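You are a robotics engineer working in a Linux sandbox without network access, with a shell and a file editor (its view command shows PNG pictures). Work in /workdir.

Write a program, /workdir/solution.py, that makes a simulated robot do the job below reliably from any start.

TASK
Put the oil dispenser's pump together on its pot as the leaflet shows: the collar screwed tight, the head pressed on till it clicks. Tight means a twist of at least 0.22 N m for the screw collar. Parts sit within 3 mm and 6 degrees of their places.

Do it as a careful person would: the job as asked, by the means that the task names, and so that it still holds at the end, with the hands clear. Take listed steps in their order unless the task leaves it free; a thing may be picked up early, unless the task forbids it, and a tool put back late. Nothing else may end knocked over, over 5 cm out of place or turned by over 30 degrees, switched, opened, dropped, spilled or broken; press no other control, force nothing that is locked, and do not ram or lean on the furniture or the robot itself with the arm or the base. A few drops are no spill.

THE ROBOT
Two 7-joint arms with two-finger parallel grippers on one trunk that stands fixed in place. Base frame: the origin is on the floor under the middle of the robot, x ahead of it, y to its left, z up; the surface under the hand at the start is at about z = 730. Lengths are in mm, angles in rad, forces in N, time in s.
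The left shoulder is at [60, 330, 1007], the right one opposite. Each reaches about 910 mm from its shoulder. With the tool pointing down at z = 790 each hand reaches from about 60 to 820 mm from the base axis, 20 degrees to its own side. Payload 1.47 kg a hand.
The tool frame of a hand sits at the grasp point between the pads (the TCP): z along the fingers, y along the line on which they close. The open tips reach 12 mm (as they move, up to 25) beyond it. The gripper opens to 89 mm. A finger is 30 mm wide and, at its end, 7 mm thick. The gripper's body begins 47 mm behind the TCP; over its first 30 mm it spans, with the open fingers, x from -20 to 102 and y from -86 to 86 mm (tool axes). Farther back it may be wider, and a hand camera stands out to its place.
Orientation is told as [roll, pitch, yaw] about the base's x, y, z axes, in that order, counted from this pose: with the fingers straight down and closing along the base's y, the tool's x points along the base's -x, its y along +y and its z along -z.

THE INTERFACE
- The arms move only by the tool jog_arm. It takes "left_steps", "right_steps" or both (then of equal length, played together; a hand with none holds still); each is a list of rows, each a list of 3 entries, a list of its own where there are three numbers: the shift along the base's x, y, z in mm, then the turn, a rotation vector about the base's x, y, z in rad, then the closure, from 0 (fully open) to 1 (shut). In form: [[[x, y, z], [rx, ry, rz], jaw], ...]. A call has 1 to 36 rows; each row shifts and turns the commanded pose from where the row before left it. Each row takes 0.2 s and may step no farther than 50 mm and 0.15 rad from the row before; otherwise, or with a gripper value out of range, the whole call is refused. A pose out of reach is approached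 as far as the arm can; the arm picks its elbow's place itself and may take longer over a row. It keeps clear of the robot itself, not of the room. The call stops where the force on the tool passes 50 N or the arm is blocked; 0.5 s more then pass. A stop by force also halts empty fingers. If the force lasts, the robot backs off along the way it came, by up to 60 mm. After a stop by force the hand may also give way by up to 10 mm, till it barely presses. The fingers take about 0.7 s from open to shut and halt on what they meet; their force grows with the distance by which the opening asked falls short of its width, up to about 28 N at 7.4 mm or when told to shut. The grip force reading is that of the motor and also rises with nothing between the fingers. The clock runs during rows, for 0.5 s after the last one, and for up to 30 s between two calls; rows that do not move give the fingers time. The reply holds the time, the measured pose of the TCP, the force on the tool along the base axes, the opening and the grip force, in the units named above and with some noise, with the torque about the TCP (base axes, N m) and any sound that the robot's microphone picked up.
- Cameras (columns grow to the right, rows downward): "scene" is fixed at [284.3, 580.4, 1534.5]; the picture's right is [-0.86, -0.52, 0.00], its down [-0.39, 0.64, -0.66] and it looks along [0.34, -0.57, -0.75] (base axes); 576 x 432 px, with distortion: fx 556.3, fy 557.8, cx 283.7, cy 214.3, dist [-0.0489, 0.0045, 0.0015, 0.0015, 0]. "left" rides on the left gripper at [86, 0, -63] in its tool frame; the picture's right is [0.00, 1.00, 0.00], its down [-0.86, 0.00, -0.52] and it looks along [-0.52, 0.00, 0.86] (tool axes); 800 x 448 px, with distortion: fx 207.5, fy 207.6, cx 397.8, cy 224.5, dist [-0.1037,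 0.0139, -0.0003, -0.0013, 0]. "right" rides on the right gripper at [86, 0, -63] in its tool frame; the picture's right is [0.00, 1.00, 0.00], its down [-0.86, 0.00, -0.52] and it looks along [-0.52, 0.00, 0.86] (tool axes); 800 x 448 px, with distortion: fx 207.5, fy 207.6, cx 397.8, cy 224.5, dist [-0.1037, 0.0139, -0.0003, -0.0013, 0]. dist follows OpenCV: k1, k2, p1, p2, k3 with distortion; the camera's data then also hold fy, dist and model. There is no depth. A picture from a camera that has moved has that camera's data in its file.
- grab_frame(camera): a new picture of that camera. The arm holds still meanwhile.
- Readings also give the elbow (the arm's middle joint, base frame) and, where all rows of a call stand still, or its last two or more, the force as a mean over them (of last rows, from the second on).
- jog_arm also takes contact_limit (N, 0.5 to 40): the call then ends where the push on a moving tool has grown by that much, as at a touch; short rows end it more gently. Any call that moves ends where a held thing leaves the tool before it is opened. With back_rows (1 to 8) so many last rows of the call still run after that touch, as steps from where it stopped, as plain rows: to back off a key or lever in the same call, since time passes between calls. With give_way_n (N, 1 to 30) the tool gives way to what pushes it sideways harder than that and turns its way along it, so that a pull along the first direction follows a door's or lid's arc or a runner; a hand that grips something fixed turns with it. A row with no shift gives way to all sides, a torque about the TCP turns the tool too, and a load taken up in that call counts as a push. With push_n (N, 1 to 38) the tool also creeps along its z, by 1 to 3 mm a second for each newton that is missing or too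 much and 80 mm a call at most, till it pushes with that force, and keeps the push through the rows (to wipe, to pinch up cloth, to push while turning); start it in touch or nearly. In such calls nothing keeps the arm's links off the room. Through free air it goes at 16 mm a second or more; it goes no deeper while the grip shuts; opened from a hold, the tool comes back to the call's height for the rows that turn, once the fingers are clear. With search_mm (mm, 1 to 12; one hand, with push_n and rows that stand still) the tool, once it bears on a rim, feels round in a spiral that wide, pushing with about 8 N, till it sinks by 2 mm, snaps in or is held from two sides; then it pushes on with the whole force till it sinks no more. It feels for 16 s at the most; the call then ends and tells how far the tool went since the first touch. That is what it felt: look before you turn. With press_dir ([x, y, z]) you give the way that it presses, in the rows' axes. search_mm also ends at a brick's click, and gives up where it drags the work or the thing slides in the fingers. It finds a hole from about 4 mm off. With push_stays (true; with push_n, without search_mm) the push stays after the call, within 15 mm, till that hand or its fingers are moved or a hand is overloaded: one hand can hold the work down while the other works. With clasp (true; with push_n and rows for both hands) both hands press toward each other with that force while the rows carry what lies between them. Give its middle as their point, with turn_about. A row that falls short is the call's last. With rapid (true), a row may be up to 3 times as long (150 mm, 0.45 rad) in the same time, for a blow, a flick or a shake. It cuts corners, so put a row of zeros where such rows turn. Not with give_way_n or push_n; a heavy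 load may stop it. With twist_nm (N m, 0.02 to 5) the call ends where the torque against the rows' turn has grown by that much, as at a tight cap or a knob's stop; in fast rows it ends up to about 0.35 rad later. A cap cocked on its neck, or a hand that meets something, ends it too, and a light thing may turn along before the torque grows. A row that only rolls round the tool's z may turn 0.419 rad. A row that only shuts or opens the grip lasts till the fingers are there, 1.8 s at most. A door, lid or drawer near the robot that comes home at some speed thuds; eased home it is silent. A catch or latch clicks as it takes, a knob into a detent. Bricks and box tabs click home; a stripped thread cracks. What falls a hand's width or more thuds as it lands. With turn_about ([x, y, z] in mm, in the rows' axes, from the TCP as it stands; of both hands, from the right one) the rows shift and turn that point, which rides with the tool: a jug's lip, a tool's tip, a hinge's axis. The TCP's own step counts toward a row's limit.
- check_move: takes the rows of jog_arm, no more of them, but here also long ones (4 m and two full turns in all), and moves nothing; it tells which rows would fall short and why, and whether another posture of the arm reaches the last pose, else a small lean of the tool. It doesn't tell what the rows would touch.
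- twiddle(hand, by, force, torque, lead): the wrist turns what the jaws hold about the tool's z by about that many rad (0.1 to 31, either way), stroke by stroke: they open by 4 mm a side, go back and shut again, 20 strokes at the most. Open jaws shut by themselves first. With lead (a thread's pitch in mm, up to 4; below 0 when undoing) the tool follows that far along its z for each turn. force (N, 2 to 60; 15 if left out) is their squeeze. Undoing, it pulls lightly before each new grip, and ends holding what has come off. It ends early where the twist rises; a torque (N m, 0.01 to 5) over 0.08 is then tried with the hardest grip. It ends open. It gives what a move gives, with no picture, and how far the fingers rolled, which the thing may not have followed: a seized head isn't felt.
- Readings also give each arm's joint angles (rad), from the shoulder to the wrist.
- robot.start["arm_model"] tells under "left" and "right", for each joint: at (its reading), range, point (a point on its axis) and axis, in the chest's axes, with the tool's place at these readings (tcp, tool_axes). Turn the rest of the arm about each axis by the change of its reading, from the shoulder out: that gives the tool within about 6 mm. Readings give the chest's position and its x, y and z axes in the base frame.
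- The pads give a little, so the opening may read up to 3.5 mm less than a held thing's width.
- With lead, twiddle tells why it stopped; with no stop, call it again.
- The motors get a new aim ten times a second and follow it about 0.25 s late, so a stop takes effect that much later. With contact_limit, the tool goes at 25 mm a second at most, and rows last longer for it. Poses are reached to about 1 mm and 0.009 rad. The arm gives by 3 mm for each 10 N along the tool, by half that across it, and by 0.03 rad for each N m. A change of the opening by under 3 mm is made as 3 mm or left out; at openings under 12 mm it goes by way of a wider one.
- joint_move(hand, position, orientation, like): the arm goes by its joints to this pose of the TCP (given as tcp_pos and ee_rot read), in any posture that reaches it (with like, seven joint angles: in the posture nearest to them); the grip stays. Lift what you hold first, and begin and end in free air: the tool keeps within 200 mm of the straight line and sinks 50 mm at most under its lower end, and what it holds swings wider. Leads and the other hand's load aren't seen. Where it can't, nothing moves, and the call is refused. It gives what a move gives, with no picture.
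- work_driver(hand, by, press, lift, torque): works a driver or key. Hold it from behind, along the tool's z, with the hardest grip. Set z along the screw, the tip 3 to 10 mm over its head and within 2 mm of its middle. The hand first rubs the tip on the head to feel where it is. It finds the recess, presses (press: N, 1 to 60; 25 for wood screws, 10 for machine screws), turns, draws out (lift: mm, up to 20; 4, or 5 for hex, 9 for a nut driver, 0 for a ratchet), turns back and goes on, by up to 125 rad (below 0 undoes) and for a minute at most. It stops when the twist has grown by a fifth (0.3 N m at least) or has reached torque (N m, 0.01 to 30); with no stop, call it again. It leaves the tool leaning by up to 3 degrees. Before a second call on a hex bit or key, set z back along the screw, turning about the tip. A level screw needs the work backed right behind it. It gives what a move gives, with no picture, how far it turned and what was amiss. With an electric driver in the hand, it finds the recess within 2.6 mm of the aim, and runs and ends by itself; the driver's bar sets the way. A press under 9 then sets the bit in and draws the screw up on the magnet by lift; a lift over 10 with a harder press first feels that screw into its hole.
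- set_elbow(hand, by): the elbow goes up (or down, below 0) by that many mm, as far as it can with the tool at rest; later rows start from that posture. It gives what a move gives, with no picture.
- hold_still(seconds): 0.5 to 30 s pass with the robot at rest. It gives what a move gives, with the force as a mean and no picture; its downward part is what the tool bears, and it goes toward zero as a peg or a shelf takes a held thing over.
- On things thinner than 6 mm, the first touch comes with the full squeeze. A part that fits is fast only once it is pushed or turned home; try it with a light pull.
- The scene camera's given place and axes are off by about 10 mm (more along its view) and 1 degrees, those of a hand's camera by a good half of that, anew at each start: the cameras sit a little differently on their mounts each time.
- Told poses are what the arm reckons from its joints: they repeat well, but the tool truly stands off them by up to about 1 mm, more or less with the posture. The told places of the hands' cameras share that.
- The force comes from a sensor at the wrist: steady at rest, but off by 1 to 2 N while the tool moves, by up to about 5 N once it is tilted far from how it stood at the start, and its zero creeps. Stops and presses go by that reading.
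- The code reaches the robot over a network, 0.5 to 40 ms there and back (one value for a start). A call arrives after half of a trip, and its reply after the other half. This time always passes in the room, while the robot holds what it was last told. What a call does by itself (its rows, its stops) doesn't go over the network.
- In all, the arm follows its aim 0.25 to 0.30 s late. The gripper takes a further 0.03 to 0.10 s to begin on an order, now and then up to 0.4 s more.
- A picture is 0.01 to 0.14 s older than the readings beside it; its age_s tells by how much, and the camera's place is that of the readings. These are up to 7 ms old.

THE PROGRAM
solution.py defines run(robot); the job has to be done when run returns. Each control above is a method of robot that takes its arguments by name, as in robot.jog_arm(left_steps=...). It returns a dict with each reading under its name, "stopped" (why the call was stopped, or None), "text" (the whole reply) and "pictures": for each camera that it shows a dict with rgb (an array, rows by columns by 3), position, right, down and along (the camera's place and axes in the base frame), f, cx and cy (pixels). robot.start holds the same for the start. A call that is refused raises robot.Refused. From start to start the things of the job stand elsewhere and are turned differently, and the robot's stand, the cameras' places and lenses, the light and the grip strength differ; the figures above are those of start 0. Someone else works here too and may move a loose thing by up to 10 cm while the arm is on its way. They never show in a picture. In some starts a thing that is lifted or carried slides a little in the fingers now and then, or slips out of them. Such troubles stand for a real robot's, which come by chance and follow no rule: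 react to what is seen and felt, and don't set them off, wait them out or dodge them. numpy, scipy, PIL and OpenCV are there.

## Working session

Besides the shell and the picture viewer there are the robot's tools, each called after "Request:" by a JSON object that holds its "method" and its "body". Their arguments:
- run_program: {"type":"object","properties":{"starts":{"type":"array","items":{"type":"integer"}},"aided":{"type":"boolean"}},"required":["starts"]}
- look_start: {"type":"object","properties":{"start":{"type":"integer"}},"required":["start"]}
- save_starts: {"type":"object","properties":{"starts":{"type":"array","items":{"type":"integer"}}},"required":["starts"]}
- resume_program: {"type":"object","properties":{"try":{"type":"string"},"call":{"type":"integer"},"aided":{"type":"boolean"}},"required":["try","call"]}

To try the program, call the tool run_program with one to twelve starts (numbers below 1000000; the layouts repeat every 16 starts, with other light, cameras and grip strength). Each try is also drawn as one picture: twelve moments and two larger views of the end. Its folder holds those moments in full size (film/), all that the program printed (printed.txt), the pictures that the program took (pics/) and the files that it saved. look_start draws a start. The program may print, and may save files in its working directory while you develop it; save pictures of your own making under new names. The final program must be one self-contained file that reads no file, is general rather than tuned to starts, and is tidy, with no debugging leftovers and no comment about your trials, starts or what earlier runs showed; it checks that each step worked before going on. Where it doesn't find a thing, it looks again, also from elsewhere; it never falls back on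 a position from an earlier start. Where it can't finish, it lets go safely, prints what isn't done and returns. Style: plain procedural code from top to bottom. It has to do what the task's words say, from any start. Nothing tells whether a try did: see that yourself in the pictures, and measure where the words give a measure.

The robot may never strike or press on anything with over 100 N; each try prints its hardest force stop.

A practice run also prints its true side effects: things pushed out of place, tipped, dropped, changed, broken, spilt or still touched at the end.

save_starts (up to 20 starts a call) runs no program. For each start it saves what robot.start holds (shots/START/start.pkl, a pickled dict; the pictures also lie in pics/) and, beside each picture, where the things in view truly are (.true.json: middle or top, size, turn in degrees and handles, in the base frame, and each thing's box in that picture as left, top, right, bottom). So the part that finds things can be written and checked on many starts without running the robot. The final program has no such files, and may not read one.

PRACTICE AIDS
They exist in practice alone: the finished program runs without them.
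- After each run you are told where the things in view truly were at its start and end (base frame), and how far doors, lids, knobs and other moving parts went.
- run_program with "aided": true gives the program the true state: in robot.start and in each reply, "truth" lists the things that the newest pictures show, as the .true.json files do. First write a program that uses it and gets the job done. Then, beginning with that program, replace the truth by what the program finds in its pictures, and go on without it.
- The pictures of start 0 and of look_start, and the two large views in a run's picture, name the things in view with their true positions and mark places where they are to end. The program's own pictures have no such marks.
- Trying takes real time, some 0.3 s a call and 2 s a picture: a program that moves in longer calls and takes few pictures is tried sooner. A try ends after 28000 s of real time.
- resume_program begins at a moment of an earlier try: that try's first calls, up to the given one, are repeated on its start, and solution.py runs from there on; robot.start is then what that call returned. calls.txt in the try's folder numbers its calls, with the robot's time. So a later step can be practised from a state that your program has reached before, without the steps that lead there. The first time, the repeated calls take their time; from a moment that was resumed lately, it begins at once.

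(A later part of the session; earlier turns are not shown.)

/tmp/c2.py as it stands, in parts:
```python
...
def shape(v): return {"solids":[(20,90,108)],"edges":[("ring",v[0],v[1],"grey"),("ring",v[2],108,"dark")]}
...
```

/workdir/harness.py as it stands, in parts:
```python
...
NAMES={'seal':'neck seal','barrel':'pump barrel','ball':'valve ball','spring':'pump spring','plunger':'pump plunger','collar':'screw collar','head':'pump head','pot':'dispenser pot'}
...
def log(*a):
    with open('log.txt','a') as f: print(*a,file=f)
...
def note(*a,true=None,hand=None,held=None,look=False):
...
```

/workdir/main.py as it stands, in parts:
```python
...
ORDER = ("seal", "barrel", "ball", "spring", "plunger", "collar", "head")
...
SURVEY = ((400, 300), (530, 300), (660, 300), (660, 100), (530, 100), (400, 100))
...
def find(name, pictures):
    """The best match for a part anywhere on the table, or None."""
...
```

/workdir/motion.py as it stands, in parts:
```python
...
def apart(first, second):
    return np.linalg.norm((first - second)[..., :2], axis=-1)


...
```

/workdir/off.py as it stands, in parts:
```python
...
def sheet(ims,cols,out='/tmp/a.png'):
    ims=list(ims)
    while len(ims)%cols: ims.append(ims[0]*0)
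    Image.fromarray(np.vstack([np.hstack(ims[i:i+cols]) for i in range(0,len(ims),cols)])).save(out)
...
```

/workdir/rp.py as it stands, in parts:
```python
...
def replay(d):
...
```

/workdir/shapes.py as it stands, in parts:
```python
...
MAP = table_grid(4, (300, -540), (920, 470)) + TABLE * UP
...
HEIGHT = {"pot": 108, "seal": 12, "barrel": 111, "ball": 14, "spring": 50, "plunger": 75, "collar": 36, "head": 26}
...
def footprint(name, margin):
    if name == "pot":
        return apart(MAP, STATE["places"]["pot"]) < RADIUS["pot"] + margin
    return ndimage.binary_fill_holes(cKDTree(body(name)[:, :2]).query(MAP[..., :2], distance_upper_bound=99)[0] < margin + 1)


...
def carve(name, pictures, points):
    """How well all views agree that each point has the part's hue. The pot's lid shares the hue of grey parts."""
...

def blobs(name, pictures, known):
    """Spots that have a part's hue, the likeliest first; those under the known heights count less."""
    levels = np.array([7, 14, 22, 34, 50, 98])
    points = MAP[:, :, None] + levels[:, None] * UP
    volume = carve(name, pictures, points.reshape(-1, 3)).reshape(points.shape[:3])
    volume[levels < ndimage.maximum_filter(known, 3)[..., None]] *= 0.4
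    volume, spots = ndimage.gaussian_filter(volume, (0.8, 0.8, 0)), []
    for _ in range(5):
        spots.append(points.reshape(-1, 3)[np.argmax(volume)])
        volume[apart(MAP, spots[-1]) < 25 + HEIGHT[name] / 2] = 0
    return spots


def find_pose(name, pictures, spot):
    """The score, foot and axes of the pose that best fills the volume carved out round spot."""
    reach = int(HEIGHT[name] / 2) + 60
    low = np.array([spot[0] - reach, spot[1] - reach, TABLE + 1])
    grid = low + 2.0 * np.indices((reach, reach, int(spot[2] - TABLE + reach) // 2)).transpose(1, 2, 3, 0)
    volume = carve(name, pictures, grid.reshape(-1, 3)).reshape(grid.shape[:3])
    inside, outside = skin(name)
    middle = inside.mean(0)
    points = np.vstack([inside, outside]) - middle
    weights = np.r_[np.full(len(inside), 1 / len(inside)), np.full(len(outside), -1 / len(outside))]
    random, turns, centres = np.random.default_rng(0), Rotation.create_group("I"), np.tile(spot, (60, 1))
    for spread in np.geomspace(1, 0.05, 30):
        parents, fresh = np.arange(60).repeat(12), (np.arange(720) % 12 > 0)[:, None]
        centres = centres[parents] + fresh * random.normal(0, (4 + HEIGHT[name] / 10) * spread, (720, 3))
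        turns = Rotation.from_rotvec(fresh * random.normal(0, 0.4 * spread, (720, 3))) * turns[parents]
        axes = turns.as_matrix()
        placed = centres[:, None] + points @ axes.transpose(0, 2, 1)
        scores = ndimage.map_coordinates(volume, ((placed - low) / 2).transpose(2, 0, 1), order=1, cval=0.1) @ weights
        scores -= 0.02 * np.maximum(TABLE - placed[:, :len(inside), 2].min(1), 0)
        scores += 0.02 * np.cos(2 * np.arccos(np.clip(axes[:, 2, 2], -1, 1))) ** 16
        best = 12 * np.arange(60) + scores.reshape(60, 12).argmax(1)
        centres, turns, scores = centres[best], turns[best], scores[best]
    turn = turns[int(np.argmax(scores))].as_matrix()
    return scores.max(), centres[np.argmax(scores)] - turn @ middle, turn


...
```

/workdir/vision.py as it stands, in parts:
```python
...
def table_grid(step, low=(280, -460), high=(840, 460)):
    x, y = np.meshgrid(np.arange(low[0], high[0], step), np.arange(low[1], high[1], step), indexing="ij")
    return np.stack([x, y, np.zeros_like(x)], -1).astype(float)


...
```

```bash
cd /workdir && cat main.py
```

```text
from shapes import *

# ---------------------------------------------------------------- looking

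ORDER = ("seal", "barrel", "ball", "spring", "plunger", "collar", "head")
WIDTH = {"seal": 41.4, "barrel": 24.4, "ball": 14, "spring": 18, "plunger": 12, "collar": 52, "head": 30}
GRIP = {"seal": 6.5, "barrel": 101, "ball": 1.5, "spring": 39, "plunger": 52, "collar": 8, "head": 5}
MOUTH = {"seal": 108, "barrel": 112, "ball": 128, "spring": 128, "plunger": 128, "collar": 171, "head": 171}
SEAT = {"seal": 100, "barrel": 17, "ball": 32, "spring": 46, "plunger": 96, "collar": 96, "head": 160}
TOP = {"seal": 120, "barrel": 128, "ball": 128, "spring": 128, "plunger": 171, "collar": 171, "head": 190}
STAND = {"plunger": 6.0}
CRUISE = 960.0
SURVEY = ((400, 300), (530, 300), (660, 300), (660, 100), (530, 100), (400, 100))
ROUND_POT = ((0.4, 960, -70, 60), (0.4, 900, -30, -50), (1.7, 900, -30, 0), (1.7, 980, -70, 40),
             (3.1, 980, -70, -50), (3.1, 900, -30, 0), (4.6, 900, -30, 0), (4.6, 980, -70, -40))


def snap(hand):
    picture = STATE["robot"].grab_frame(camera=hand)["pictures"][hand]
    return develop(register(picture, hand, reading(hand, "tcp_pos"), reading(hand, "opening")), held_bodies())


def held_bodies():
    if STATE["held"] is None:
        return []
    name = STATE["loose"][0]
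    ring = (RADIUS[name] + 3) * unit(np.linspace(0, 2 * np.pi, 16))
    return [STATE["held"] + np.vstack([ring + height * STATE["upright"] for height in (-3, HEIGHT[name] + 3)])]


def at_height(point, height):
    return np.array([point[0], point[1], height], float)


def travel(hand, point, yaw, lean=0.0, height=CRUISE):
    """Go up to a clear height, across, and straight to point."""
    start, yaw0, lean0 = tool_pose(hand)
    legs = [(at_height(start, height), yaw0, lean0)] * int(start[2] < height - 3)
    legs += [(at_height(point, height), yaw, lean)] * int(point[2] < height - 3) + [(point, yaw, lean)]
    for leg in legs:
        if not move(hand, *leg) and STATE["reply"]["stopped"]:
            return False
    return True


def park(hand):
    point = np.array([330.0, 380.0 * SIDE[hand], 1050.0])
    if np.linalg.norm(reading(hand, "tcp_pos") - point) > 20:
        travel(hand, point, twisted(hand, point, LEAST_TWIST))


def use(hand):
    park("left" if hand == "right" else "right")


def survey(hand):
    use(hand)
    set_jaws(hand, FULL_OPEN)
    pictures = []
    for x, y in SURVEY:
        point = np.array([x, SIDE[hand] * y, 945.0])
        travel(hand, point, twisted(hand, point, max(0.25, -SIDE[hand] * bearing(hand, point))), height=945)
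        pictures.append(snap(hand))
    return pictures


def find(name, pictures):
    """The best match for a part anywhere on the table, or None."""
    spots = table_grid(6 if name == "pot" else 3).reshape(-1, 3) + (TABLE + STAND.get(name, 0)) * UP
    if name != "pot":
        spots = spots[apart(spots, STATE["places"]["pot"]) > RADIUS["pot"]]
    found = candidates(name, pictures, spots, 2)
    note("find", name, found)
    return found[0][0] if found and found[0][1] > 0.5 else None


def support_in(shape, picture, foot):
    return fit_outline(shape, [picture], foot, freedom=np.zeros(5), reaches=(2,))[2]


def calibrate(hand, pot):
    """Learn how this hand's camera sits, and the table's level, from views all round the pot; None if it fails."""
    use(hand)
    pictures, toward = [], bearing(hand, pot)
    for twist, height, outward, aside in ROUND_POT:
        point = at_height(pot + outward * unit(toward) + aside * unit(toward + np.pi / 2), height)
        travel(hand, point, twisted(hand, point, twist), height=900)
        pictures.append(snap(hand))
    pot, _, support = fit_outline(SHAPES["pot"], pictures, pot, freedom=(20, 20, 5, 0.005, 0.005),
                                  reaches=(30, 24, 16, 12, 8, 5, 3, 2, 2), hand=hand)
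    each = [support_in(SHAPES["pot"], picture, pot) for picture in pictures]
    note("calibrated", hand, pot, support, each, STATE["mount"][hand], true="pot")
    if support > 0.7 and min(each) > 0.35:
        STATE["places"]["pot"], STATE["level"][hand] = pot, pot[2]
        return pictures
    STATE["mount"][hand] = np.zeros(6)
    return None


def map_table(pictures):
    """Note where the pot and the loose parts stand, and how high everything else is."""
    places = STATE["places"]
    for name in ["pot"] + STATE["loose"]:
        foot = find(name, pictures)
        places.pop(name, None)
        if foot is not None:
            near = sorted(pictures, key=lambda picture: np.linalg.norm(viewpoint(picture)[0] - foot))[:5]
            places[name] = fit_outline(SHAPES["lid" if name == "pot" else name], near, foot, reaches=(8, 5, 3, 2))[0]
            note("mapped", name, places[name], true=name)
        elif name == "pot":
            raise RuntimeError("the pot was not found")
    if "head" in places:
        STATE["spout"] = spout_angle(pictures, places["head"])
    STATE["heights"] = height_map(pictures)


def get_to_know_table():
    for _ in range(4):
        pictures = []
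        for hand in SIDE:
            views = survey(hand)
            STATE["wood"][hand] = wood_colour(views)
            pictures += [develop(picture) for picture in views]
        pot = find("pot", pictures)
        for hand in ("right", "left"):
            if pot is not None and hand not in STATE["level"]:
                pictures += calibrate(hand, pot) or []
                pot = STATE["places"]["pot"] if hand in STATE["level"] else None
        if pot is not None:
            return map_table([develop(picture) for picture in pictures])
    raise RuntimeError("the pot was not found")


def shows(name, pictures, foot):
    found = candidates(name, pictures, foot + table_grid(2, (-2, -2), (3, 3)).reshape(-1, 3), 1)
    return bool(found) and found[0][1] > 0.4


def measure(name, pictures, foot):
    """The place of a part that is expected near foot; None if the newest picture doesn't show it there."""
    found = candidates(name, pictures, foot + table_grid(1, (-7, -7), (8, 8)).reshape(-1, 3), 1)
    fits = [fit_outline(SHAPES[name], pictures, start, freedom=(5, 5, 0.3, 0, 0), reaches=(4, 2.5, 2))
            for start in [foot] + [spot for spot, _ in found]]
    foot, _, support = max(fits, key=lambda fit: fit[2])
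    note("measure", name, foot, found, "support %.2f" % support, shows(name, pictures[-1:], foot), true=name)
    return foot if shows(name, pictures[-1:], foot) else None


# ---------------------------------------------------------------- picking up

def gripper_boxes(width):
    """The gripper as boxes that reach up without end: x from, x to, half width, lowest point (tool axes)."""
    half, tip = width / 2, tip_reach(width)
    return np.array([(-15, 15, half + 10, tip), (-17, 17, half + 28, tip - 30), (-17, 17, half + 42, tip - 45),
                     (-20, 45, 50, -47), (45, 104, 25, -45), (-45, 110, 90, -75)])


def obstacles(name):
    """Points on the sides and tops of all that stands round a part."""
    heights = STATE["heights"].copy()
    for other in STATE["places"]:
        if other != name:
            top = 88 if other == "pot" else HEIGHT[other] + STAND.get(other, 0)
            heights = np.maximum(heights, top * footprint(other, MAP, 2))
    heights[apart(MAP, STATE["places"]["pot"]) < 30] = MOUTH[name]
    distance = apart(MAP, STATE["places"][name])
    edge = (ndimage.minimum_filter(heights, 3) < heights) & (distance < 190) & (distance > RADIUS[name])
    points = [(MAP + (heights - drop)[..., None] * UP)[edge & (heights > drop)] for drop in (0, 30, 60, 90)]
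    return np.vstack(points + [STATE["places"][name] + (0, 0, -500)])


def grip_point(name, foot, axes):
    """Where the TCP holds a part: the fingers' lowest corners stay over the table and the barrel's flange."""
    slant = abs(axes[2, 0])
    rise = max(GRIP[name], (GRIP[name] if name in ("barrel", "ball") else 2) + 15 * slant)
    point = foot + rise * UP - tip_reach(WIDTH[name]) * axes[:, 2]
    return point + (7 * np.sign(axes[2, 0]) * axes[:, 0] if name == "ball" and slant > 0.05 else 0)


def clearance(points, tcp, axes, width):
    x, y, z = ((points - tcp) @ axes).T[..., None]
    low, high, half, tip = gripper_boxes(width).T
    gaps = np.stack([np.maximum(low - x, x - high), np.abs(y) - half, z - tip])
    return (np.linalg.norm(np.maximum(gaps, 0), axis=0) + np.minimum(gaps.max(0), 0)).min()


def yaw_at_pot(hand, name, picked_yaw):
    pot = STATE["places"]["pot"]
    if name == "head" and STATE["label"] is not None:
        return nearest_yaw(hand, pot, picked_yaw + STATE["label"] - STATE["spout"])
    return twisted(hand, pot, LEAST_TWIST + 0.1)


def plan_grip(name):
    """The hand, yaw and lean that reach both the part and the pot and leave the gripper the most room."""
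    foot, pot, points = STATE["places"][name], STATE["places"]["pot"], obstacles(name)
    plans = []
    for hand in [hand for hand in SIDE if SIDE[hand] * foot[1] > -170]:
        for lean in (0.0, 0.09, 0.17, 0.26):
            for twist in np.linspace(LEAST_TWIST, 2 * np.pi - LEAST_TWIST, 40):
                yaw = twisted(hand, foot, twist)
                if name == "head" and abs(np.sin(yaw - STATE["spout"])) > 0.5:
                    continue
                axes, pot_yaw = tool_axes(yaw, lean), yaw_at_pot(hand, name, yaw)
                tcp = grip_point(name, foot, axes)
                over = grip_point(name, pot + (MOUTH[name] + 10) * UP, tool_axes(pot_yaw, lean))
                span = max(stretch(hand, tcp + 60 * UP, yaw, lean), stretch(hand, over, pot_yaw, lean))
                if span > LONGEST_STRETCH:
                    continue
                room = clearance(points, tcp, axes, WIDTH[name] + 14)
                worth = min(room, 10) + 0.2 * min(room, 25) - 25 * lean - 0.2 * twist - 0.06 * max(span - 590, 0)
                if name == "head" and STATE["label"] is not None:
                    worth -= 4 * (abs(wrap(pot_yaw - yaw - STATE["label"] + STATE["spout"])) > 0.01)
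                plans.append((worth, hand, yaw, lean, room, span))
    if not plans:
        raise RuntimeError("the %s is out of reach" % name)
    note("plan", name, max(plans))
    return max(plans)[1:4]


def settle(hand, offset, target):
    """Bring the point at this offset in the tool's axes to target, going by the measured pose."""
    for _ in range(3):
        tcp, axes = tool_frame(hand)
        gap = target - tcp - axes @ offset
        if np.linalg.norm(gap * (1, 1, 0.5)) < 0.4:
            break
        shift(hand, gap)


def pick_up(name):
    """One try at taking a part from the table; gives the hand that holds it, or None."""
    if name not in STATE["places"]:
        return None
    hand, yaw, lean = plan_grip(name)
    axes = tool_axes(yaw, lean)
    foot = at_height(STATE["places"][name], STATE["level"][hand] + STAND.get(name, 0))
    use(hand)
    set_jaws(hand, WIDTH[name] + 14)
    clear = HEIGHT[name] - GRIP[name] + 14
    travel(hand, at_height(grip_point(name, foot, axes), CRUISE), yaw, lean)
    pictures = []
    for rise in (clear + 45, clear, clear):
        pictures.append(snap(hand))
        foot = measure(name, pictures, foot)
        if foot is None:
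            return None
        point = grip_point(name, foot, axes)
        if len(pictures) < 3 and not move(hand, point + rise * UP, yaw, lean, step=20, contact_limit=8):
            return None
    settle(hand, np.zeros(3), point + clear * UP)
    if not shift(hand, -clear * UP, step=3, contact_limit=4) and reading(hand, "tcp_pos")[2] > point[2] + 2:
        return None
    settle(hand, np.zeros(3), point)
    set_jaws(hand, 0)
    if not holds(hand, name):
        return None
    tcp, axes = tool_frame(hand)
    STATE["held"] = (foot - tcp) @ axes * (1, 0, 1)
    STATE["upright"] = axes[2] * (1, 0, 1)
    note("gripped", name, STATE["held"], hand=hand, held=name, look=True)
    shift(hand, 50 * UP, step=10)
    note("lifted", hand=hand, held=name, look=True)
    return hand


def holds(hand, name):
    return -4.5 < reading(hand, "opening") - WIDTH[name] < 2.5


# ---------------------------------------------------------------- putting in

PECKS = [np.zeros(3)] + [0.8 * ring * unit(angle + ring) for ring in (1, 2)
                         for angle in np.linspace(0, 2 * np.pi, 6 * ring, endpoint=False)]


def held_foot(hand):
    tcp, axes = tool_frame(hand)
    return tcp + axes @ STATE["held"]


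def depth(hand):
    """The height of the held part's foot over the table."""
    return held_foot(hand)[2] - STATE["level"][hand]


def lower(hand, height, step=1.0, limit=3.5):
    """Lower the held part's foot to this height over the table; false if it meets something on the way."""
    return shift(hand, (height - depth(hand)) * UP, step=step, contact_limit=limit)


def peck(hand, aim, start, end):
    settle(hand, STATE["held"], at_height(aim, STATE["level"][hand] + start))
    lower(hand, end)
    note("peck", "depth %.1f" % depth(hand), held_foot(hand) - at_height(STATE["places"]["pot"], held_foot(hand)[2]), hand=hand)
    return depth(hand)


def feel_in(hand, aim, start, inside, end):
    """Try round aim, from the height start down, till the foot is past the height inside; it stops at end."""
    for offset in PECKS:
        reached = peck(hand, aim + offset, start, end)
        if reached < inside:
            return True
        start = min(start, reached + 2)
        shift(hand, (start - reached) * UP)
    return False


def feel_seat(hand, aim, mouth):
    """For a part that sinks in only a little: try round aim for the spot where it goes deeper than on the rim."""
    depths = []
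    for offset in PECKS:
        depths.append(peck(hand, aim + offset, mouth + 3, mouth - 9))
        if depths[-1] < max(max(depths) - 1.1, mouth - 1.0):
            return True
        if len(depths) == 7 and max(depths) < mouth:
            return True
        shift(hand, 2.5 * UP)
    return False


def find_pot(hand, pictures):
    """Measure the pot; false if it is no longer near where it was, and then its new place is looked for."""
    pot = at_height(STATE["places"]["pot"], STATE["level"][hand])
    pot = fit_outline(SHAPES["lid"], pictures, pot, freedom=(20, 20, 0.3, 0, 0), reaches=(12, 8, 5, 3, 2))[0]
    each = [support_in(SHAPES["lid"], picture, pot) for picture in pictures]
    note("pot", pot, each, true="pot")
    if min(each) < 0.35:
        pot = find("pot", pictures[-1:])
    if pot is not None:
        STATE["places"]["pot"] = pot
    return min(each) >= 0.35


def find_mouth(hand, name, yaw, lean):
    """Carry the part over the pot and measure the axis that it has to go down; None if the part is lost."""
    axes = tool_axes(yaw, lean)
    for wide in (45, 45, 90, 45):
        pot = at_height(STATE["places"]["pot"], STATE["level"][hand])
        over = pot + (MOUTH[name] + 20) * UP - axes @ STATE["held"]
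        pictures = []
        for aside in (-wide, wide, 0):
            point = over + aside * axes[:, 1] - abs(aside) / 3 * unit(bearing(hand, pot))
            travel(hand, point, nearest_yaw(hand, point, yaw), lean, over[2] if pictures else max(CRUISE, over[2]))
            if not holds(hand, name):
                return None
            pictures.append(snap(hand))
            note("carried", hand=hand, held=name)
        if find_pot(hand, pictures):
            break
    else:
        raise RuntimeError("the pot was not found")
    aim = pot = STATE["places"]["pot"]
    if name in ("ball", "spring", "plunger"):
        aim, _, support = fit_outline(SHAPES["barrel"], pictures[:2], pot + SEAT["barrel"] * UP, freedom=(0.5, 0.5, 0.5, 0, 0))
        note("barrel", aim - pot, "support %.2f" % support)
    if name in ("collar", "head"):
        aim, _, support = fit_outline(SHAPES["nib"], pictures[:2], pot + SEAT["plunger"] * UP, freedom=(1.5, 1.5, 0.5, 0, 0))
        note("nib", aim - pot, "support %.2f" % support)
    return aim


def let_go(hand, name):
    set_jaws(hand, WIDTH[name] + 10)
    jog(hand, [STILL] * 2)
    STATE["held"] = None
    shift(hand, max(TABLE + TOP[name] + 45 - reading(hand, "tcp_pos")[2], 25) * UP, step=10)


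def press_head(hand):
    rest = reading(hand, "contact_force")[2]
    for _ in range(40):
        push = reading(hand, "contact_force")[2] - rest
        if push > 38:
            break
        jog(hand, [(-(3 if push < 25 else 1.5) * UP, np.zeros(3)), STILL, STILL])
        note("press head", "depth %.1f" % depth(hand), hand=hand)
        if "snap" in STATE["reply"]["text"] or "click" in STATE["reply"]["text"]:
            return True
    return False


def put_in(hand, name):
    _, yaw, lean = tool_pose(hand)
    aim = find_mouth(hand, name, yaw_at_pot(hand, name, yaw), lean)
    if aim is None or not holds(hand, name):
        STATE["held"] = None
        note("LOST", name, hand=hand, look=True, true=name)
        return False
    mouth, seat = MOUTH[name], SEAT[name]
    if name == "seal":
        done = feel_seat(hand, aim, mouth)
    elif name == "barrel":
        done = feel_in(hand, aim, mouth + 3, 94, 90)
        for _ in range(4):
            if done and depth(hand) > seat + 7 and not lower(hand, seat + 6, step=2.5, limit=6):
                note("rubs", "depth %.1f" % depth(hand), hand=hand)
        if done:
            lower(hand, seat - 2)
    elif name == "ball":
        done = feel_in(hand, aim, mouth + 3, mouth + 0.5, mouth - 1)
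    elif name == "spring":
        done = feel_in(hand, aim, mouth + 2.5, mouth - 4, mouth - 8)
        if done:
            lower(hand, mouth - GRIP[name] + 2, step=2, limit=5)
    elif name == "plunger":
        done = feel_in(hand, aim, mouth + 2.5, mouth - 4, mouth - 8)
        if done:
            lower(hand, seat + 5, step=2, limit=6) and lower(hand, seat - 2)
    elif name == "collar":
        settle(hand, STATE["held"], at_height(aim, STATE["level"][hand] + mouth + 4))
        lower(hand, 143, step=3)
        done = feel_in(hand, aim, 142, 124, 120) and feel_in(hand, STATE["places"]["pot"], 119, 109.5, 102)
        if done:
            jog(hand, [STILL] * 6, push_n=6)
    else:
        done = feel_seat(hand, aim, mouth) and press_head(hand)
    note("put", name, done, "depth %.1f" % depth(hand), hand=hand, held=name, look=not done)
    if not done:
        raise RuntimeError("the %s does not go in" % name)
    let_go(hand, name)
    return True


# ---------------------------------------------------------------- finishing and checking

def nearest_hand():
    return "left" if STATE["places"]["pot"][1] > 0 else "right"


def inspect(hand, name):
    """Measure the pot and the part that was last put on it; gives the part's foot from the pot's, and the views."""
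    height = TABLE + TOP[name] + 45
    for _ in range(3):
        pot, pictures = STATE["places"]["pot"], []
        if name in ("collar", "head"):
            yaws = twisted(hand, pot, np.linspace(0.6, 5.7, 6))
            views = [(pot - 80 * unit(yaw), yaw) for yaw in yaws[::1 if tool_pose(hand)[1] * SIDE[hand] < np.pi else -1]]
        else:
            yaw = twisted(hand, pot, LEAST_TWIST + 0.1)
            views = [(pot + aside * unit(yaw + np.pi / 2), yaw) for aside in (45, -45)]
        for point, yaw in views:
            travel(hand, at_height(point, height), nearest_yaw(hand, point, yaw), 0, height)
            pictures.append(snap(hand))
        if find_pot(hand, pictures):
            break
    pot = STATE["places"]["pot"]
    foot, axes, support = fit_outline(SHAPES["nib" if name == "plunger" else name], pictures, pot + SEAT[name] * UP,
                                      freedom=(2, 2, 8, 0.03, 0.03), reaches=(14, 10, 6, 4, 2.5, 2))
    note("inspect", name, foot - pot, axes[:, 2], "support %.2f" % support, true=name)
    return foot - pot, pictures


def peer(hand, name):
    """Look straight down the barrel's bore."""
    pot, (_, yaw, _) = at_height(STATE["places"]["pot"], STATE["level"][hand]), tool_pose(hand)
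    yaw = twisted(hand, pot, np.pi)
    point = at_height(pot - tool_axes(yaw, 0) @ CAMERA_PLACE, STATE["level"][hand] + 170)
    travel(hand, point, yaw, 0, point[2])
    snap(hand)
    note("peer", name, true=name)


def press_seal(hand):
    pot = STATE["places"]["pot"]
    set_jaws(hand, 26)
    touch = pot + (SEAT["seal"] + HEIGHT["seal"] + tip_reach(26)) * UP
    move(hand, touch + 9 * UP, tool_pose(hand)[1], step=20)
    settle(hand, np.zeros(3), touch + 9 * UP)
    for force in (20, 38):
        shift(hand, -24 * UP, step=1, contact_limit=force)
        note("pressed seal", reading(hand, "tcp_pos") - touch, hand=hand)
        if reading(hand, "tcp_pos")[2] < touch[2] + 0.8:
            break
    shift(hand, 25 * UP, step=10)


def take_on_pot(hand, name, foot, yaw):
    """Close an upright hand round a part that sits on the pot."""
    set_jaws(hand, WIDTH[name] + 14)
    point = grip_point(name, foot, tool_axes(yaw, 0))
    travel(hand, at_height(point, TABLE + TOP[name] + 45), yaw, height=900)
    move(hand, point + 30 * UP, yaw, step=20)
    shift(hand, point - reading(hand, "tcp_pos"), step=3, contact_limit=5)
    settle(hand, np.zeros(3), point)
    rest = reading(hand, "ft_torque")[2]
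    set_jaws(hand, 0)
    return rest


def screw_collar(hand, foot):
    take_on_pot(hand, "collar", foot, twisted(hand, foot, np.pi))
    jog(hand, [STILL] * 6, push_n=6)
    for _ in range(8):
        STATE["reply"] = STATE["robot"].twiddle(hand=hand, by=7.0, force=20, lead=3, torque=0.15)
        note("twiddled", hand=hand, look=True, true="collar")
        if "twist at the wrist rose" in STATE["reply"]["text"]:
            break
    let_go(hand, "collar")


def tighten_collar(hand, foot):
    rest = take_on_pot(hand, "collar", foot, twisted(hand, foot, np.pi))
    jog(hand, [STILL] * 5, push_n=24)
    twist = 0
    for _ in range(40):
        jog(hand, [(np.zeros(3), -0.025 * UP)] + [STILL] * 3, push_n=24)
        twist = reading(hand, "ft_torque")[2] - rest
        note("tighten %.2f" % twist, hand=hand)
        if twist > 0.36:
            break
    let_go(hand, "collar")
    return twist > 0.3


def fit_part(name):
    for _ in range(4):
        hand = pick_up(name)
        if hand and put_in(hand, name):
            break
        for side in SIDE:
            set_jaws(side, max(reading(side, "opening"), WIDTH[name] + 14))
        map_table(survey("left") + survey("right"))
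    else:
        raise RuntimeError("the %s could not be picked up" % name)
    STATE["loose"].remove(name)
    del STATE["places"][name]
    if name in ("seal", "collar", "head"):
        hand = nearest_hand()
        use(hand)
    if name in ("ball", "spring"):
        return peer(hand, name)
    if name == "collar":
        screw_collar(hand, at_height(STATE["places"]["pot"], STATE["level"][hand] + 105))
        tighten_collar(hand, at_height(STATE["places"]["pot"], STATE["level"][hand] + 96))
    offset, pictures = inspect(hand, name)
    if name == "seal":
        press_seal(hand)
        inspect(hand, name)
    if name in ("collar", "head"):
        STATE["label"] = label_angle(pictures)
        note("label", np.degrees(wrap(STATE["label"] + np.pi / 2)), true="pot")
    if name == "head":
        note("spout", np.degrees(wrap(spout_angle(pictures, STATE["places"]["pot"] + offset) + np.pi / 2)), true="head")


def run(robot):
    STATE.update(robot=robot, reply=robot.start, closure={hand: 0.0 for hand in SIDE}, held=None, places={}, level={},
                 gaps={hand: [] for hand in SIDE}, mount={hand: np.zeros(6) for hand in SIDE},
                 wood={hand: np.full(3, 100.0) for hand in SIDE}, loose=list(ORDER), label=None)
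    try:
        get_to_know_table()
        for name in ORDER:
            fit_part(name)
        print("The pump is together.")
    except RuntimeError as trouble:
        print("Not done: %s." % trouble)
    for hand in SIDE:
        park(hand)
```

```bash
cd /workdir && cat rp.py off.py lg.sh devdrop.py /tmp/fp2.py && ls runs | tail -30 && ls runs/024_* | head -30
```

```text
from off import *
import harness, main, glob, os
from main import *
harness.log=print
def replay(d):
    if not os.path.isdir(d): d=sorted(glob.glob(f'/workdir/runs/{d}*'))[-1]
    m=pickle.load(open(d+'/meta.pkl','rb')); STATE.clear(); STATE.update(m['state']); STATE['gaps']={h:[] for h in SIDE}
    files=sorted(f for f in glob.glob(d+'/pics/*.png') if not os.path.basename(f).startswith('000'))
    P={}
    assert len(files)==len(m['pics']),(len(files),len(m['pics']))
    class L(dict):
        def __missing__(s,k):
            p,f=P[k]; p=dict(p,rgb=np.array(Image.open(f))[...,:3]); s[k]=develop(p); return s[k]
    for p,f in zip(m['pics'],files): P[p['call']]=(register(p,p['hand'],np.array(p['tcp']),p['opening']),f)
    out=L(); out.meta={k:v[0] for k,v in P.items()}
    return out
def crop(p,point,w=160,size=320,gain=None):
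    c=np.clip(project(p,point),0,[799,447]); im=cv2.getRectSubPix(p['rgb'],(w,w),(float(c[0]),float(c[1])))
    im=cv2.resize(im,(size,size),interpolation=cv2.INTER_CUBIC)
    return np.ascontiguousarray((255*np.clip(im*(gain or 90/max(im.mean(),1))/255,0,1)**0.8).astype(np.uint8)[::-1,::-1])
import sys;sys.path.insert(0,'/workdir')
from vision import *
import pickle
from PIL import Image
STARTS=[4,16,19,22,23,25,28,29]
def load(s):
    d=pickle.load(open(f'/workdir/data/{s}.pkl','rb'))
    STATE['mount']={h:np.zeros(6) for h in SIDE}
    STATE['gaps']={h:[] for h in SIDE}
    for k in d: d[k]=[register(p,p['hand'],p['tcp'],p['opening']) for p in d[k]]
    STATE['wood']={h:wood_colour([p for p in d['survey'] if p['hand']==h]) for h in SIDE}
    for k in d:
        for p in d[k]: develop(p)
    return d
def draw(p,shape,foot,turn=np.eye(3),w=100,size=400,mid=None):
    eye,_=viewpoint(p); l,n,_=outline(shape,(eye-foot)@turn); px=project(p,foot+l@turn.T)
    c=px.mean(0) if len(px) else project(p,foot)
    c=np.clip(c,0,[799,447])
    im=cv2.getRectSubPix(p['rgb'],(w,w),(float(c[0]),float(c[1])))
    im=cv2.resize(im,(size,size),interpolation=cv2.INTER_CUBIC);k=size/w
    im=np.clip(im*(110/max(im.mean(),1)),0,255).astype(np.uint8)
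    for q in px:
        u=((q-c)+(w-1)/2+0.5)*k-0.5
        cv2.circle(im,(int(u[0]*16),int(u[1]*16)),14,(255,255,0),-1,cv2.LINE_AA,4)
    return im[::-1,::-1]
def sheet(ims,cols,out='/tmp/a.png'):
    ims=list(ims)
    while len(ims)%cols: ims.append(ims[0]*0)
    Image.fromarray(np.vstack([np.hstack(ims[i:i+cols]) for i in range(0,len(ims),cols)])).save(out)
def calibrated(s):
    d=load(s);M=pickle.load(open('/workdir/data/mounts.pk','rb'))
    for h in SIDE: STATE['mount'][h]=M[s,h]
    for k in d:
        for p in d[k]: develop(p)
    return d
NAMES={'seal':'neck seal','barrel':'pump barrel','ball':'valve ball','spring':'pump spring','plunger':'pump plunger','collar':'screw collar','head':'pump head','pot':'dispenser pot'}
def true_foot(T,n):
    t=T[NAMES[n]];c=np.array(t['centre']);c[2]=t['foot_top_z'][0]
    if n=='head': a=np.radians(t['yaw']);c=c+27*np.array([-np.sin(a),np.cos(a),0])
    return c
np.set_printoptions(precision=2,suppress=True,linewidth=200)
d=${2:-$(ls -d /workdir/runs/* | tail -1)}; grep -E "${1:-.}" $d/log.txt | sed 's/q7 [-0-9.]*//; s/the force on the tool changed by as much as was asked; the commanded pose/TOUCH/; s/, / /g' | cut -c1-${W:-260}
import sys; sys.path.insert(0,"/workdir")
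import harness, main
from main import *
def experiment(robot):
    STATE.update(robot=robot, reply=robot.start, closure={hand: 0.0 for hand in SIDE}, held=None, places={}, level={},
                 gaps={hand: [] for hand in SIDE}, mount={hand: np.zeros(6) for hand in SIDE},
                 wood={hand: np.full(3, 100.0) for hand in SIDE}, loose=list(ORDER), label=None)
    get_to_know_table()
    rng=np.random.default_rng(int(abs(STATE['places']['pot'][0])*1000))
    for name in ("ball","seal","collar","head","spring","plunger","barrel"):
        STATE['loose']=[name]+[n for n in ORDER if n!=name]
        hand=pick_up(name)
        if not hand: note('no pick',name); continue
        h=rng.uniform(10,120); shift(hand,h*UP,step=30)
        tcp=reading(hand,'tcp_pos'); pot=STATE['places']['pot']; way=(pot-tcp)*(1,1,0); way/=np.linalg.norm(way)
        STATE['closure'][hand]=float(1-(WIDTH[name]+8)/FULL_OPEN)
        v=20*UP if rng.random()<.6 else 15*way+5*UP
        jog(hand,[(v,np.zeros(3))]*4); jog(hand,[STILL]*12); STATE['held']=None
        snap(hand); note('dropped',name,h+50,v,true=name)
    note('SURVEY')
    survey('left'); survey('right')
    for name in ORDER: note('final',name,harness.H['T'][harness.NAMES[name]]['centre'],true=name)
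    for name in ORDER:
        t=harness.H['T'][harness.NAMES[name]]; c=np.array(t['centre'])
        if t['tilt']<20 and name!='ball' or c[2]<700: continue
        hand='left' if c[1]>0 else 'right'; use(hand); set_jaws(hand,WIDTH[name]+14)
        yaw=twisted(hand,c,rng.uniform(.5,3)); lean=rng.choice([0,.3])
        for z in (960,900):
            travel(hand,at_height(c,z),yaw,lean); snap(hand); note('close',name,true=name)
main.run=experiment
def run(robot): harness.go(robot)
from rp import *
import re,time,builtins
for s in [int(a) for a in sys.argv[1:]]:
    run=f'/workdir/runs/024_start{s}'; P=replay(run); L=open(run+'/log.txt').read()
    s0=int(re.search(r'#(\d+) SURVEY',L).group(1)); s1=int(re.search(r'#(\d+) final',L).group(1))
    sv=[P[c] for c in sorted(P.meta) if s0<c<=s1]; TT=sv[-1]['T']
    for name in ORDER:
        close=[P[int(c)] for c in re.findall(r'#(\d+) close '+name,L)]
        T=TT[NAMES[name]]; c=np.array(T['centre']); t0=time.time()
        known=np.maximum(STATE['heights'],88*footprint('pot',2))
        for o in ORDER:
            if o!=name: t=TT[NAMES[o]]; known=np.maximum(known,(t['foot_top_z'][1]-730)*(apart(MAP,np.array(t['centre']))<RADIUS[o]+4))
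        B=blobs(name,sv,known); R=[find_pose(name,sv,b) for b in B[:3]]
        cen=lambda r:r[1]+r[2]@(27*(name=='head'),0,HEIGHT[name]/2)
        k=int(np.argmax([r[0] for r in R]))
        r=R[k]
        print(s,'%-8s'%name,'blobs',[int(apart(b,c)) for b in B],' '.join('%.2f'%r[0] for r in R),'err',(cen(r)-c).round(0),'tilt %3.0f true %3d'%(np.degrees(np.arccos(r[2][2,2])),T['tilt']),'%.0fs'%(time.time()-t0),flush=True)
import resource; print(resource.getrusage(resource.RUSAGE_SELF).ru_maxrss/1000,'MB')
018_start32
019_start32
020_start32
021_start33
021_start34
021_start35
021_start36
021_start37
021_start38
022_start35
023_start39
023_start40
023_start41
023_start42
023_start43
023_start44
023_start45
023_start46
023_start47
023_start51
023_start53
023_start54
024_start32
024_start33
024_start34
024_start36
024_start40
024_start41
024_start45
024_start47
runs/024_start32:
calls.txt
film
film.png
joints.txt
log.txt
meta.pkl
pics
printed.txt
solution.py

runs/024_start33:
calls.txt
film
film.png
joints.txt
log.txt
meta.pkl
pics
printed.txt
solution.py

runs/024_start34:
calls.txt
film
film.png
joints.txt
log.txt
meta.pkl
pics
```

View /workdir/start0/pics/000_scene.png

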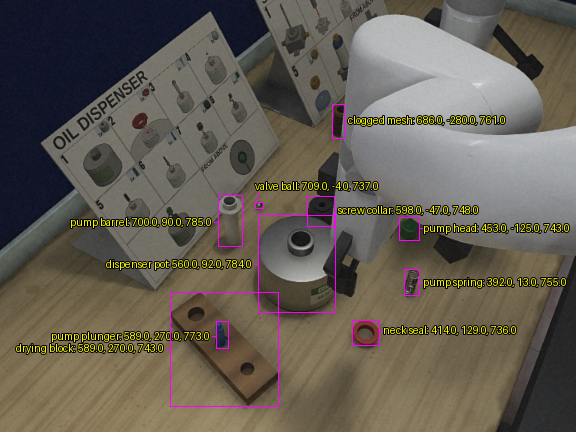

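```bash
cd /workdir && cat > /tmp/v1.py <<'E'
from rp import *
import re
ims=[]
for s in (33,34,36,41,45,47):
    run=f'/workdir/runs/024_start{s}'; P=replay(run); L=open(run+'/log.txt').read()
    s0=int(re.search(r'#(\d+) SURVEY',L).group(1)); s1=int(re.search(r'#(\d+) final',L).group(1))
    ks=sorted(P.meta); sv=[P[c] for c in ks if s0<c<=s1]; first=[P[c] for c in ks[:12]]; TT=sv[-1]['T']
    G=table_grid(2,(300,-460),(840,460))+(TABLE+9)*UP
    now=carve('spring',sv,G.reshape(-1,3)).reshape(G.shape[:2]); bef=carve('spring',first,G.reshape(-1,3)).reshape(G.shape[:2])
    im=(255*np.clip(np.dstack([now,now,bef]),0,1)).astype(np.uint8).copy()
    for n,col in (('spring',(255,0,0)),('ball',(0,255,0))):
        c=TT[NAMES[n]]['centre']; cv2.circle(im,(int((c[1]+460)/2),int((c[0]-300)/2)),20,col,1)
    ims.append(im[::-1,::-1])
sheet(ims,3)
E
python /tmp/v1.py
```

```text
(no output)
```

View /tmp/a.png

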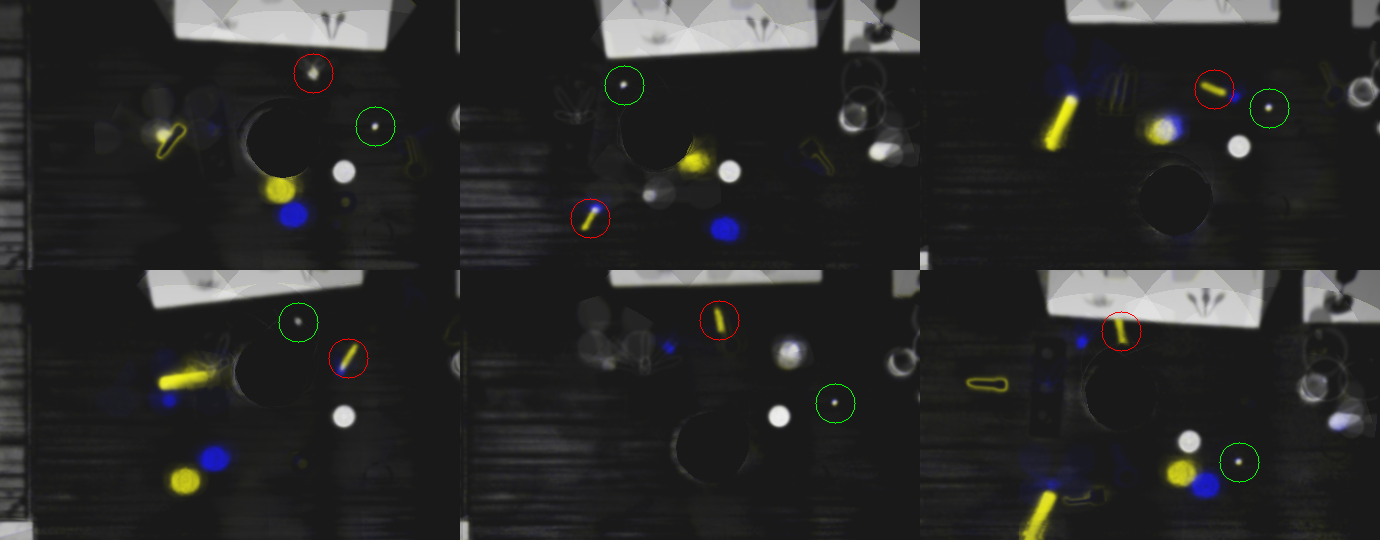

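```bash
cd /workdir && python - <<'E'
import re
s=open('shapes.py').read()
a=s.index('def blobs('); b=s.index('def find_pose(')
s=s[:a]+'''def blobs(name, pictures, before):
    """Spots that have a part's hue in these pictures but not in those from before, the likeliest first."""
    points = MAP[:, :, None] + np.array([7, 14, 22, 34, 50, 98])[:, None] * UP
    now, then = [carve(name, views, points.reshape(-1, 3)).reshape(points.shape[:3]) for views in (pictures, before)]
    volume, spots = ndimage.gaussian_filter(now - ndimage.maximum_filter(then, (3, 3, 1)), (0.8, 0.8, 0)), []
    for other in STATE["places"]:
        if other != "pot":
            volume[footprint(other, 6)] = 0
    while len(spots) < 3 and volume.max() > 0.08:
        spots.append(points.reshape(-1, 3)[np.argmax(volume)])
        note("blob", name, spots[-1], volume.max())
        volume[apart(MAP, spots[-1]) < 25 + HEIGHT[name] / 2] = 0
    return spots


'''+s[b:]
open('shapes.py','w').write(s)
E
cat > /tmp/fp3.py <<'E'
from rp import *
import re,time,builtins
from scipy.spatial.transform import Rotation as R
out=[]
builtins.note=lambda *a,**k: out.append(a)
for s in [int(a) for a in sys.argv[1:]]:
    run=f'/workdir/runs/024_start{s}'; P=replay(run); L=open(run+'/log.txt').read()
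    s0=int(re.search(r'#(\d+) SURVEY',L).group(1)); s1=int(re.search(r'#(\d+) final',L).group(1))
    ks=sorted(P.meta); sv=[P[c] for c in ks if s0<c<=s1]; first=[P[c] for c in ks[:12]]; TT=sv[-1]['T']
    STATE['places']={'pot':STATE['places']['pot']}
    for name in ORDER:
        T=TT[NAMES[name]]; c=np.array(T['centre']); out.clear(); t0=time.time()
        B=blobs(name,sv,first); v=[round(float(o[3]),2) for o in out]; t1=time.time()-t0; out.clear()
        find(name,sv); F=out[0][2]
        print(s,'%-8s'%name,'tilt %3d'%T['tilt'],'z',T['foot_top_z'],'blobs',[int(apart(b,c)) for b in B],v,'find',[(int(apart(f,c)),round(float(q),2)) for f,q in F],'%.0fs'%t1,flush=True)
E
python /tmp/fp3.py 33 34 36 41 45 47
```

```text
33 seal     tilt 180 z [730.0, 742.0] blobs [16, 15] [0.64, 0.49] find [(2, 0.57)] 1s
33 barrel   tilt   0 z [730.0, 841.0] blobs [256, 8, 169] [0.81, 0.37, 0.08] find [(0, 0.94), (466, 0.4)] 1s
33 ball     tilt   1 z [730.0, 744.0] blobs [223, 419, 255] [0.81, 0.37, 0.37] find [(1, 0.89), (165, 0.36)] 1s
33 spring   tilt   0 z [730.0, 780.0] blobs [244, 327, 277] [0.67, 0.32, 0.18] find [(2, 0.45), (163, 0.39)] 1s
33 plunger  tilt  94 z [725.0, 751.0] blobs [22, 492, 235] [0.78, 0.42, 0.4] find [(22, 0.2), (271, 0.14)] 1s
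33 collar   tilt   0 z [730.0, 766.0] blobs [8, 253, 233] [0.81, 0.37, 0.19] find [(4, 0.71), (132, 0.43)] 1s
33 head     tilt   0 z [730.0, 756.0] blobs [25, 497, 474] [0.82, 0.32, 0.27] find [(26, 0.81), (302, 0.11)] 1s
34 seal     tilt   0 z [730.0, 742.0] blobs [19, 13] [0.31, 0.13] find [(1, 0.86), (183, 0.22)] 1s
34 barrel   tilt   0 z [730.0, 841.0] blobs [119, 143, 39] [0.84, 0.46, 0.11] find [(1, 0.89), (586, 0.49)] 1s
34 ball     tilt   2 z [730.0, 744.0] blobs [220, 199, 291] [0.84, 0.62, 0.46] find [(1, 0.7), (294, 0.54)] 1s
34 spring   tilt  90 z [730.0, 749.0] blobs [249, 17, 199] [0.77, 0.5, 0.26] find [(579, 0.35), (543, 0.28)] 1s
34 plunger  tilt   0 z [736.0, 811.0] blobs [469, 248, 517] [0.43, 0.37, 0.14] find [(2, 0.8), (586, 0.25)] 1s
34 collar   tilt  97 z [727.0, 785.0] blobs [10, 253, 35] [0.84, 0.46, 0.31] find [(5, 0.48), (375, 0.45)] 1s
34 head     tilt  90 z [718.0, 762.0] blobs [21, 19, 247] [0.83, 0.46, 0.22] find [(24, 0.78), (261, 0.16)] 1s
36 seal     tilt   0 z [730.0, 742.0] blobs [15, 16, 31] [0.68, 0.62, 0.1] find [(0, 0.85)] 1s
36 barrel   tilt  85 z [717.0, 776.0] blobs [9, 184, 320] [0.85, 0.72, 0.48] find [(622, 0.4), (631, 0.33)] 1s
36 ball     tilt  10 z [728.0, 746.0] blobs [411, 435, 237] [0.85, 0.85, 0.72] find [(2, 0.87), (99, 0.43)] 1s
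36 spring   tilt  90 z [726.0, 752.0] blobs [336, 302, 154] [0.84, 0.84, 0.52] find [(338, 0.56), (285, 0.32)] 1s
36 plunger  tilt  94 z [749.0, 779.0] blobs [32, 33, 103] [0.74, 0.48, 0.34] find [(33, 0.33), (520, 0.24)] 1s
36 collar   tilt   0 z [730.0, 766.0] blobs [197, 216, 17] [0.85, 0.85, 0.72] find [(1, 0.71), (159, 0.43)] 1s
36 head     tilt   0 z [730.0, 756.0] blobs [26, 28, 435] [0.69, 0.42, 0.27] find [(25, 0.8)] 1s
41 seal     tilt   0 z [730.0, 742.0] blobs [17, 16] [0.55, 0.42] find [(1, 0.91)] 1s
41 barrel   tilt  68 z [713.0, 807.0] blobs [209, 5, 334] [0.85, 0.84, 0.44] find [(559, 0.38), (525, 0.37)] 1s
41 ball     tilt   2 z [730.0, 744.0] blobs [397, 247, 275] [0.85, 0.84, 0.79] find [(2, 0.77), (125, 0.45)] 1s
41 spring   tilt  90 z [727.0, 752.0] blobs [302, 353, 409] [0.83, 0.77, 0.71] find [(372, 0.47), (14, 0.34)] 1s
41 plunger  tilt   0 z [736.0, 811.0] blobs [230, 473, 66] [0.4, 0.32, 0.3] find [(1, 0.69), (180, 0.11)] 1s
41 collar   tilt   0 z [730.0, 766.0] blobs [12, 200, 203] [0.85, 0.84, 0.75] find [(2, 0.81), (346, 0.41)] 1s
41 head     tilt  90 z [718.0, 762.0] blobs [38, 30, 625] [0.65, 0.53, 0.24] find [(26, 0.74), (33, 0.13)] 1s
45 seal     tilt   0 z [730.0, 742.0] blobs [18, 14] [0.28, 0.11] find [(1, 0.92)] 1s
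45 barrel   tilt   0 z [730.0, 841.0] blobs [239] [0.43] find [(1, 0.94), (594, 0.4)] 1s
45 ball     tilt   1 z [730.0, 744.0] blobs [296, 270] [0.43, 0.39] find [(2, 0.86), (141, 0.47)] 1s
45 spring   tilt  90 z [728.0, 750.0] blobs [2] [0.5] find [(11, 0.45), (223, 0.33)] 1s
45 plunger  tilt   0 z [736.0, 811.0] blobs [179, 185] [0.4, 0.12] find [(1, 0.81), (537, 0.22)] 1s
45 collar   tilt   0 z [730.0, 766.0] blobs [168, 136] [0.43, 0.19] find [(2, 0.61), (116, 0.38)] 1s
45 head     tilt 180 z [730.0, 756.0] blobs [27, 14] [0.81, 0.38] find [(25, 0.76), (9, 0.1)] 1s
47 seal     tilt   0 z [730.0, 742.0] blobs [17, 15] [0.66, 0.47] find [(1, 0.92), (241, 0.19)] 1s
47 barrel   tilt  85 z [720.0, 774.0] blobs [289, 22, 419] [0.83, 0.79, 0.53] find [(704, 0.48), (761, 0.48)] 1s
47 ball     tilt   2 z [730.0, 744.0] blobs [123, 397, 420] [0.83, 0.79, 0.7] find [(1, 0.89), (491, 0.48)] 1s
47 spring   tilt  90 z [727.0, 752.0] blobs [382, 307, 450] [0.75, 0.7, 0.63] find [(452, 0.49), (360, 0.41)] 1s
47 plunger  tilt  94 z [725.0, 751.0] blobs [29, 313, 35] [0.72, 0.47, 0.45] find [(36, 0.29), (683, 0.25)] 1s
47 collar   tilt   0 z [730.0, 766.0] blobs [12, 281, 332] [0.83, 0.79, 0.66] find [(1, 0.76), (65, 0.42)] 1s
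47 head     tilt  90 z [718.0, 762.0] blobs [22, 30, 277] [0.81, 0.5, 0.31] find [(26, 0.79), (634, 0.16)] 1s
```

```bash
cd /workdir && grep -h " inspect " runs/02[123]_*/log.txt | sed 's/| TRUE[^ ]* \[[^ ]* *[^ ]* *\([0-9.]*\) *\] yaw.*/\1/' | awk '{$1="";$2="";print}' | sort | cut -c1-100 | tr -s ' ' | sed 's/support//' | paste - - | column -t -s $'\t' | cut -c1-170
```

```text
bash: column: command not found
```

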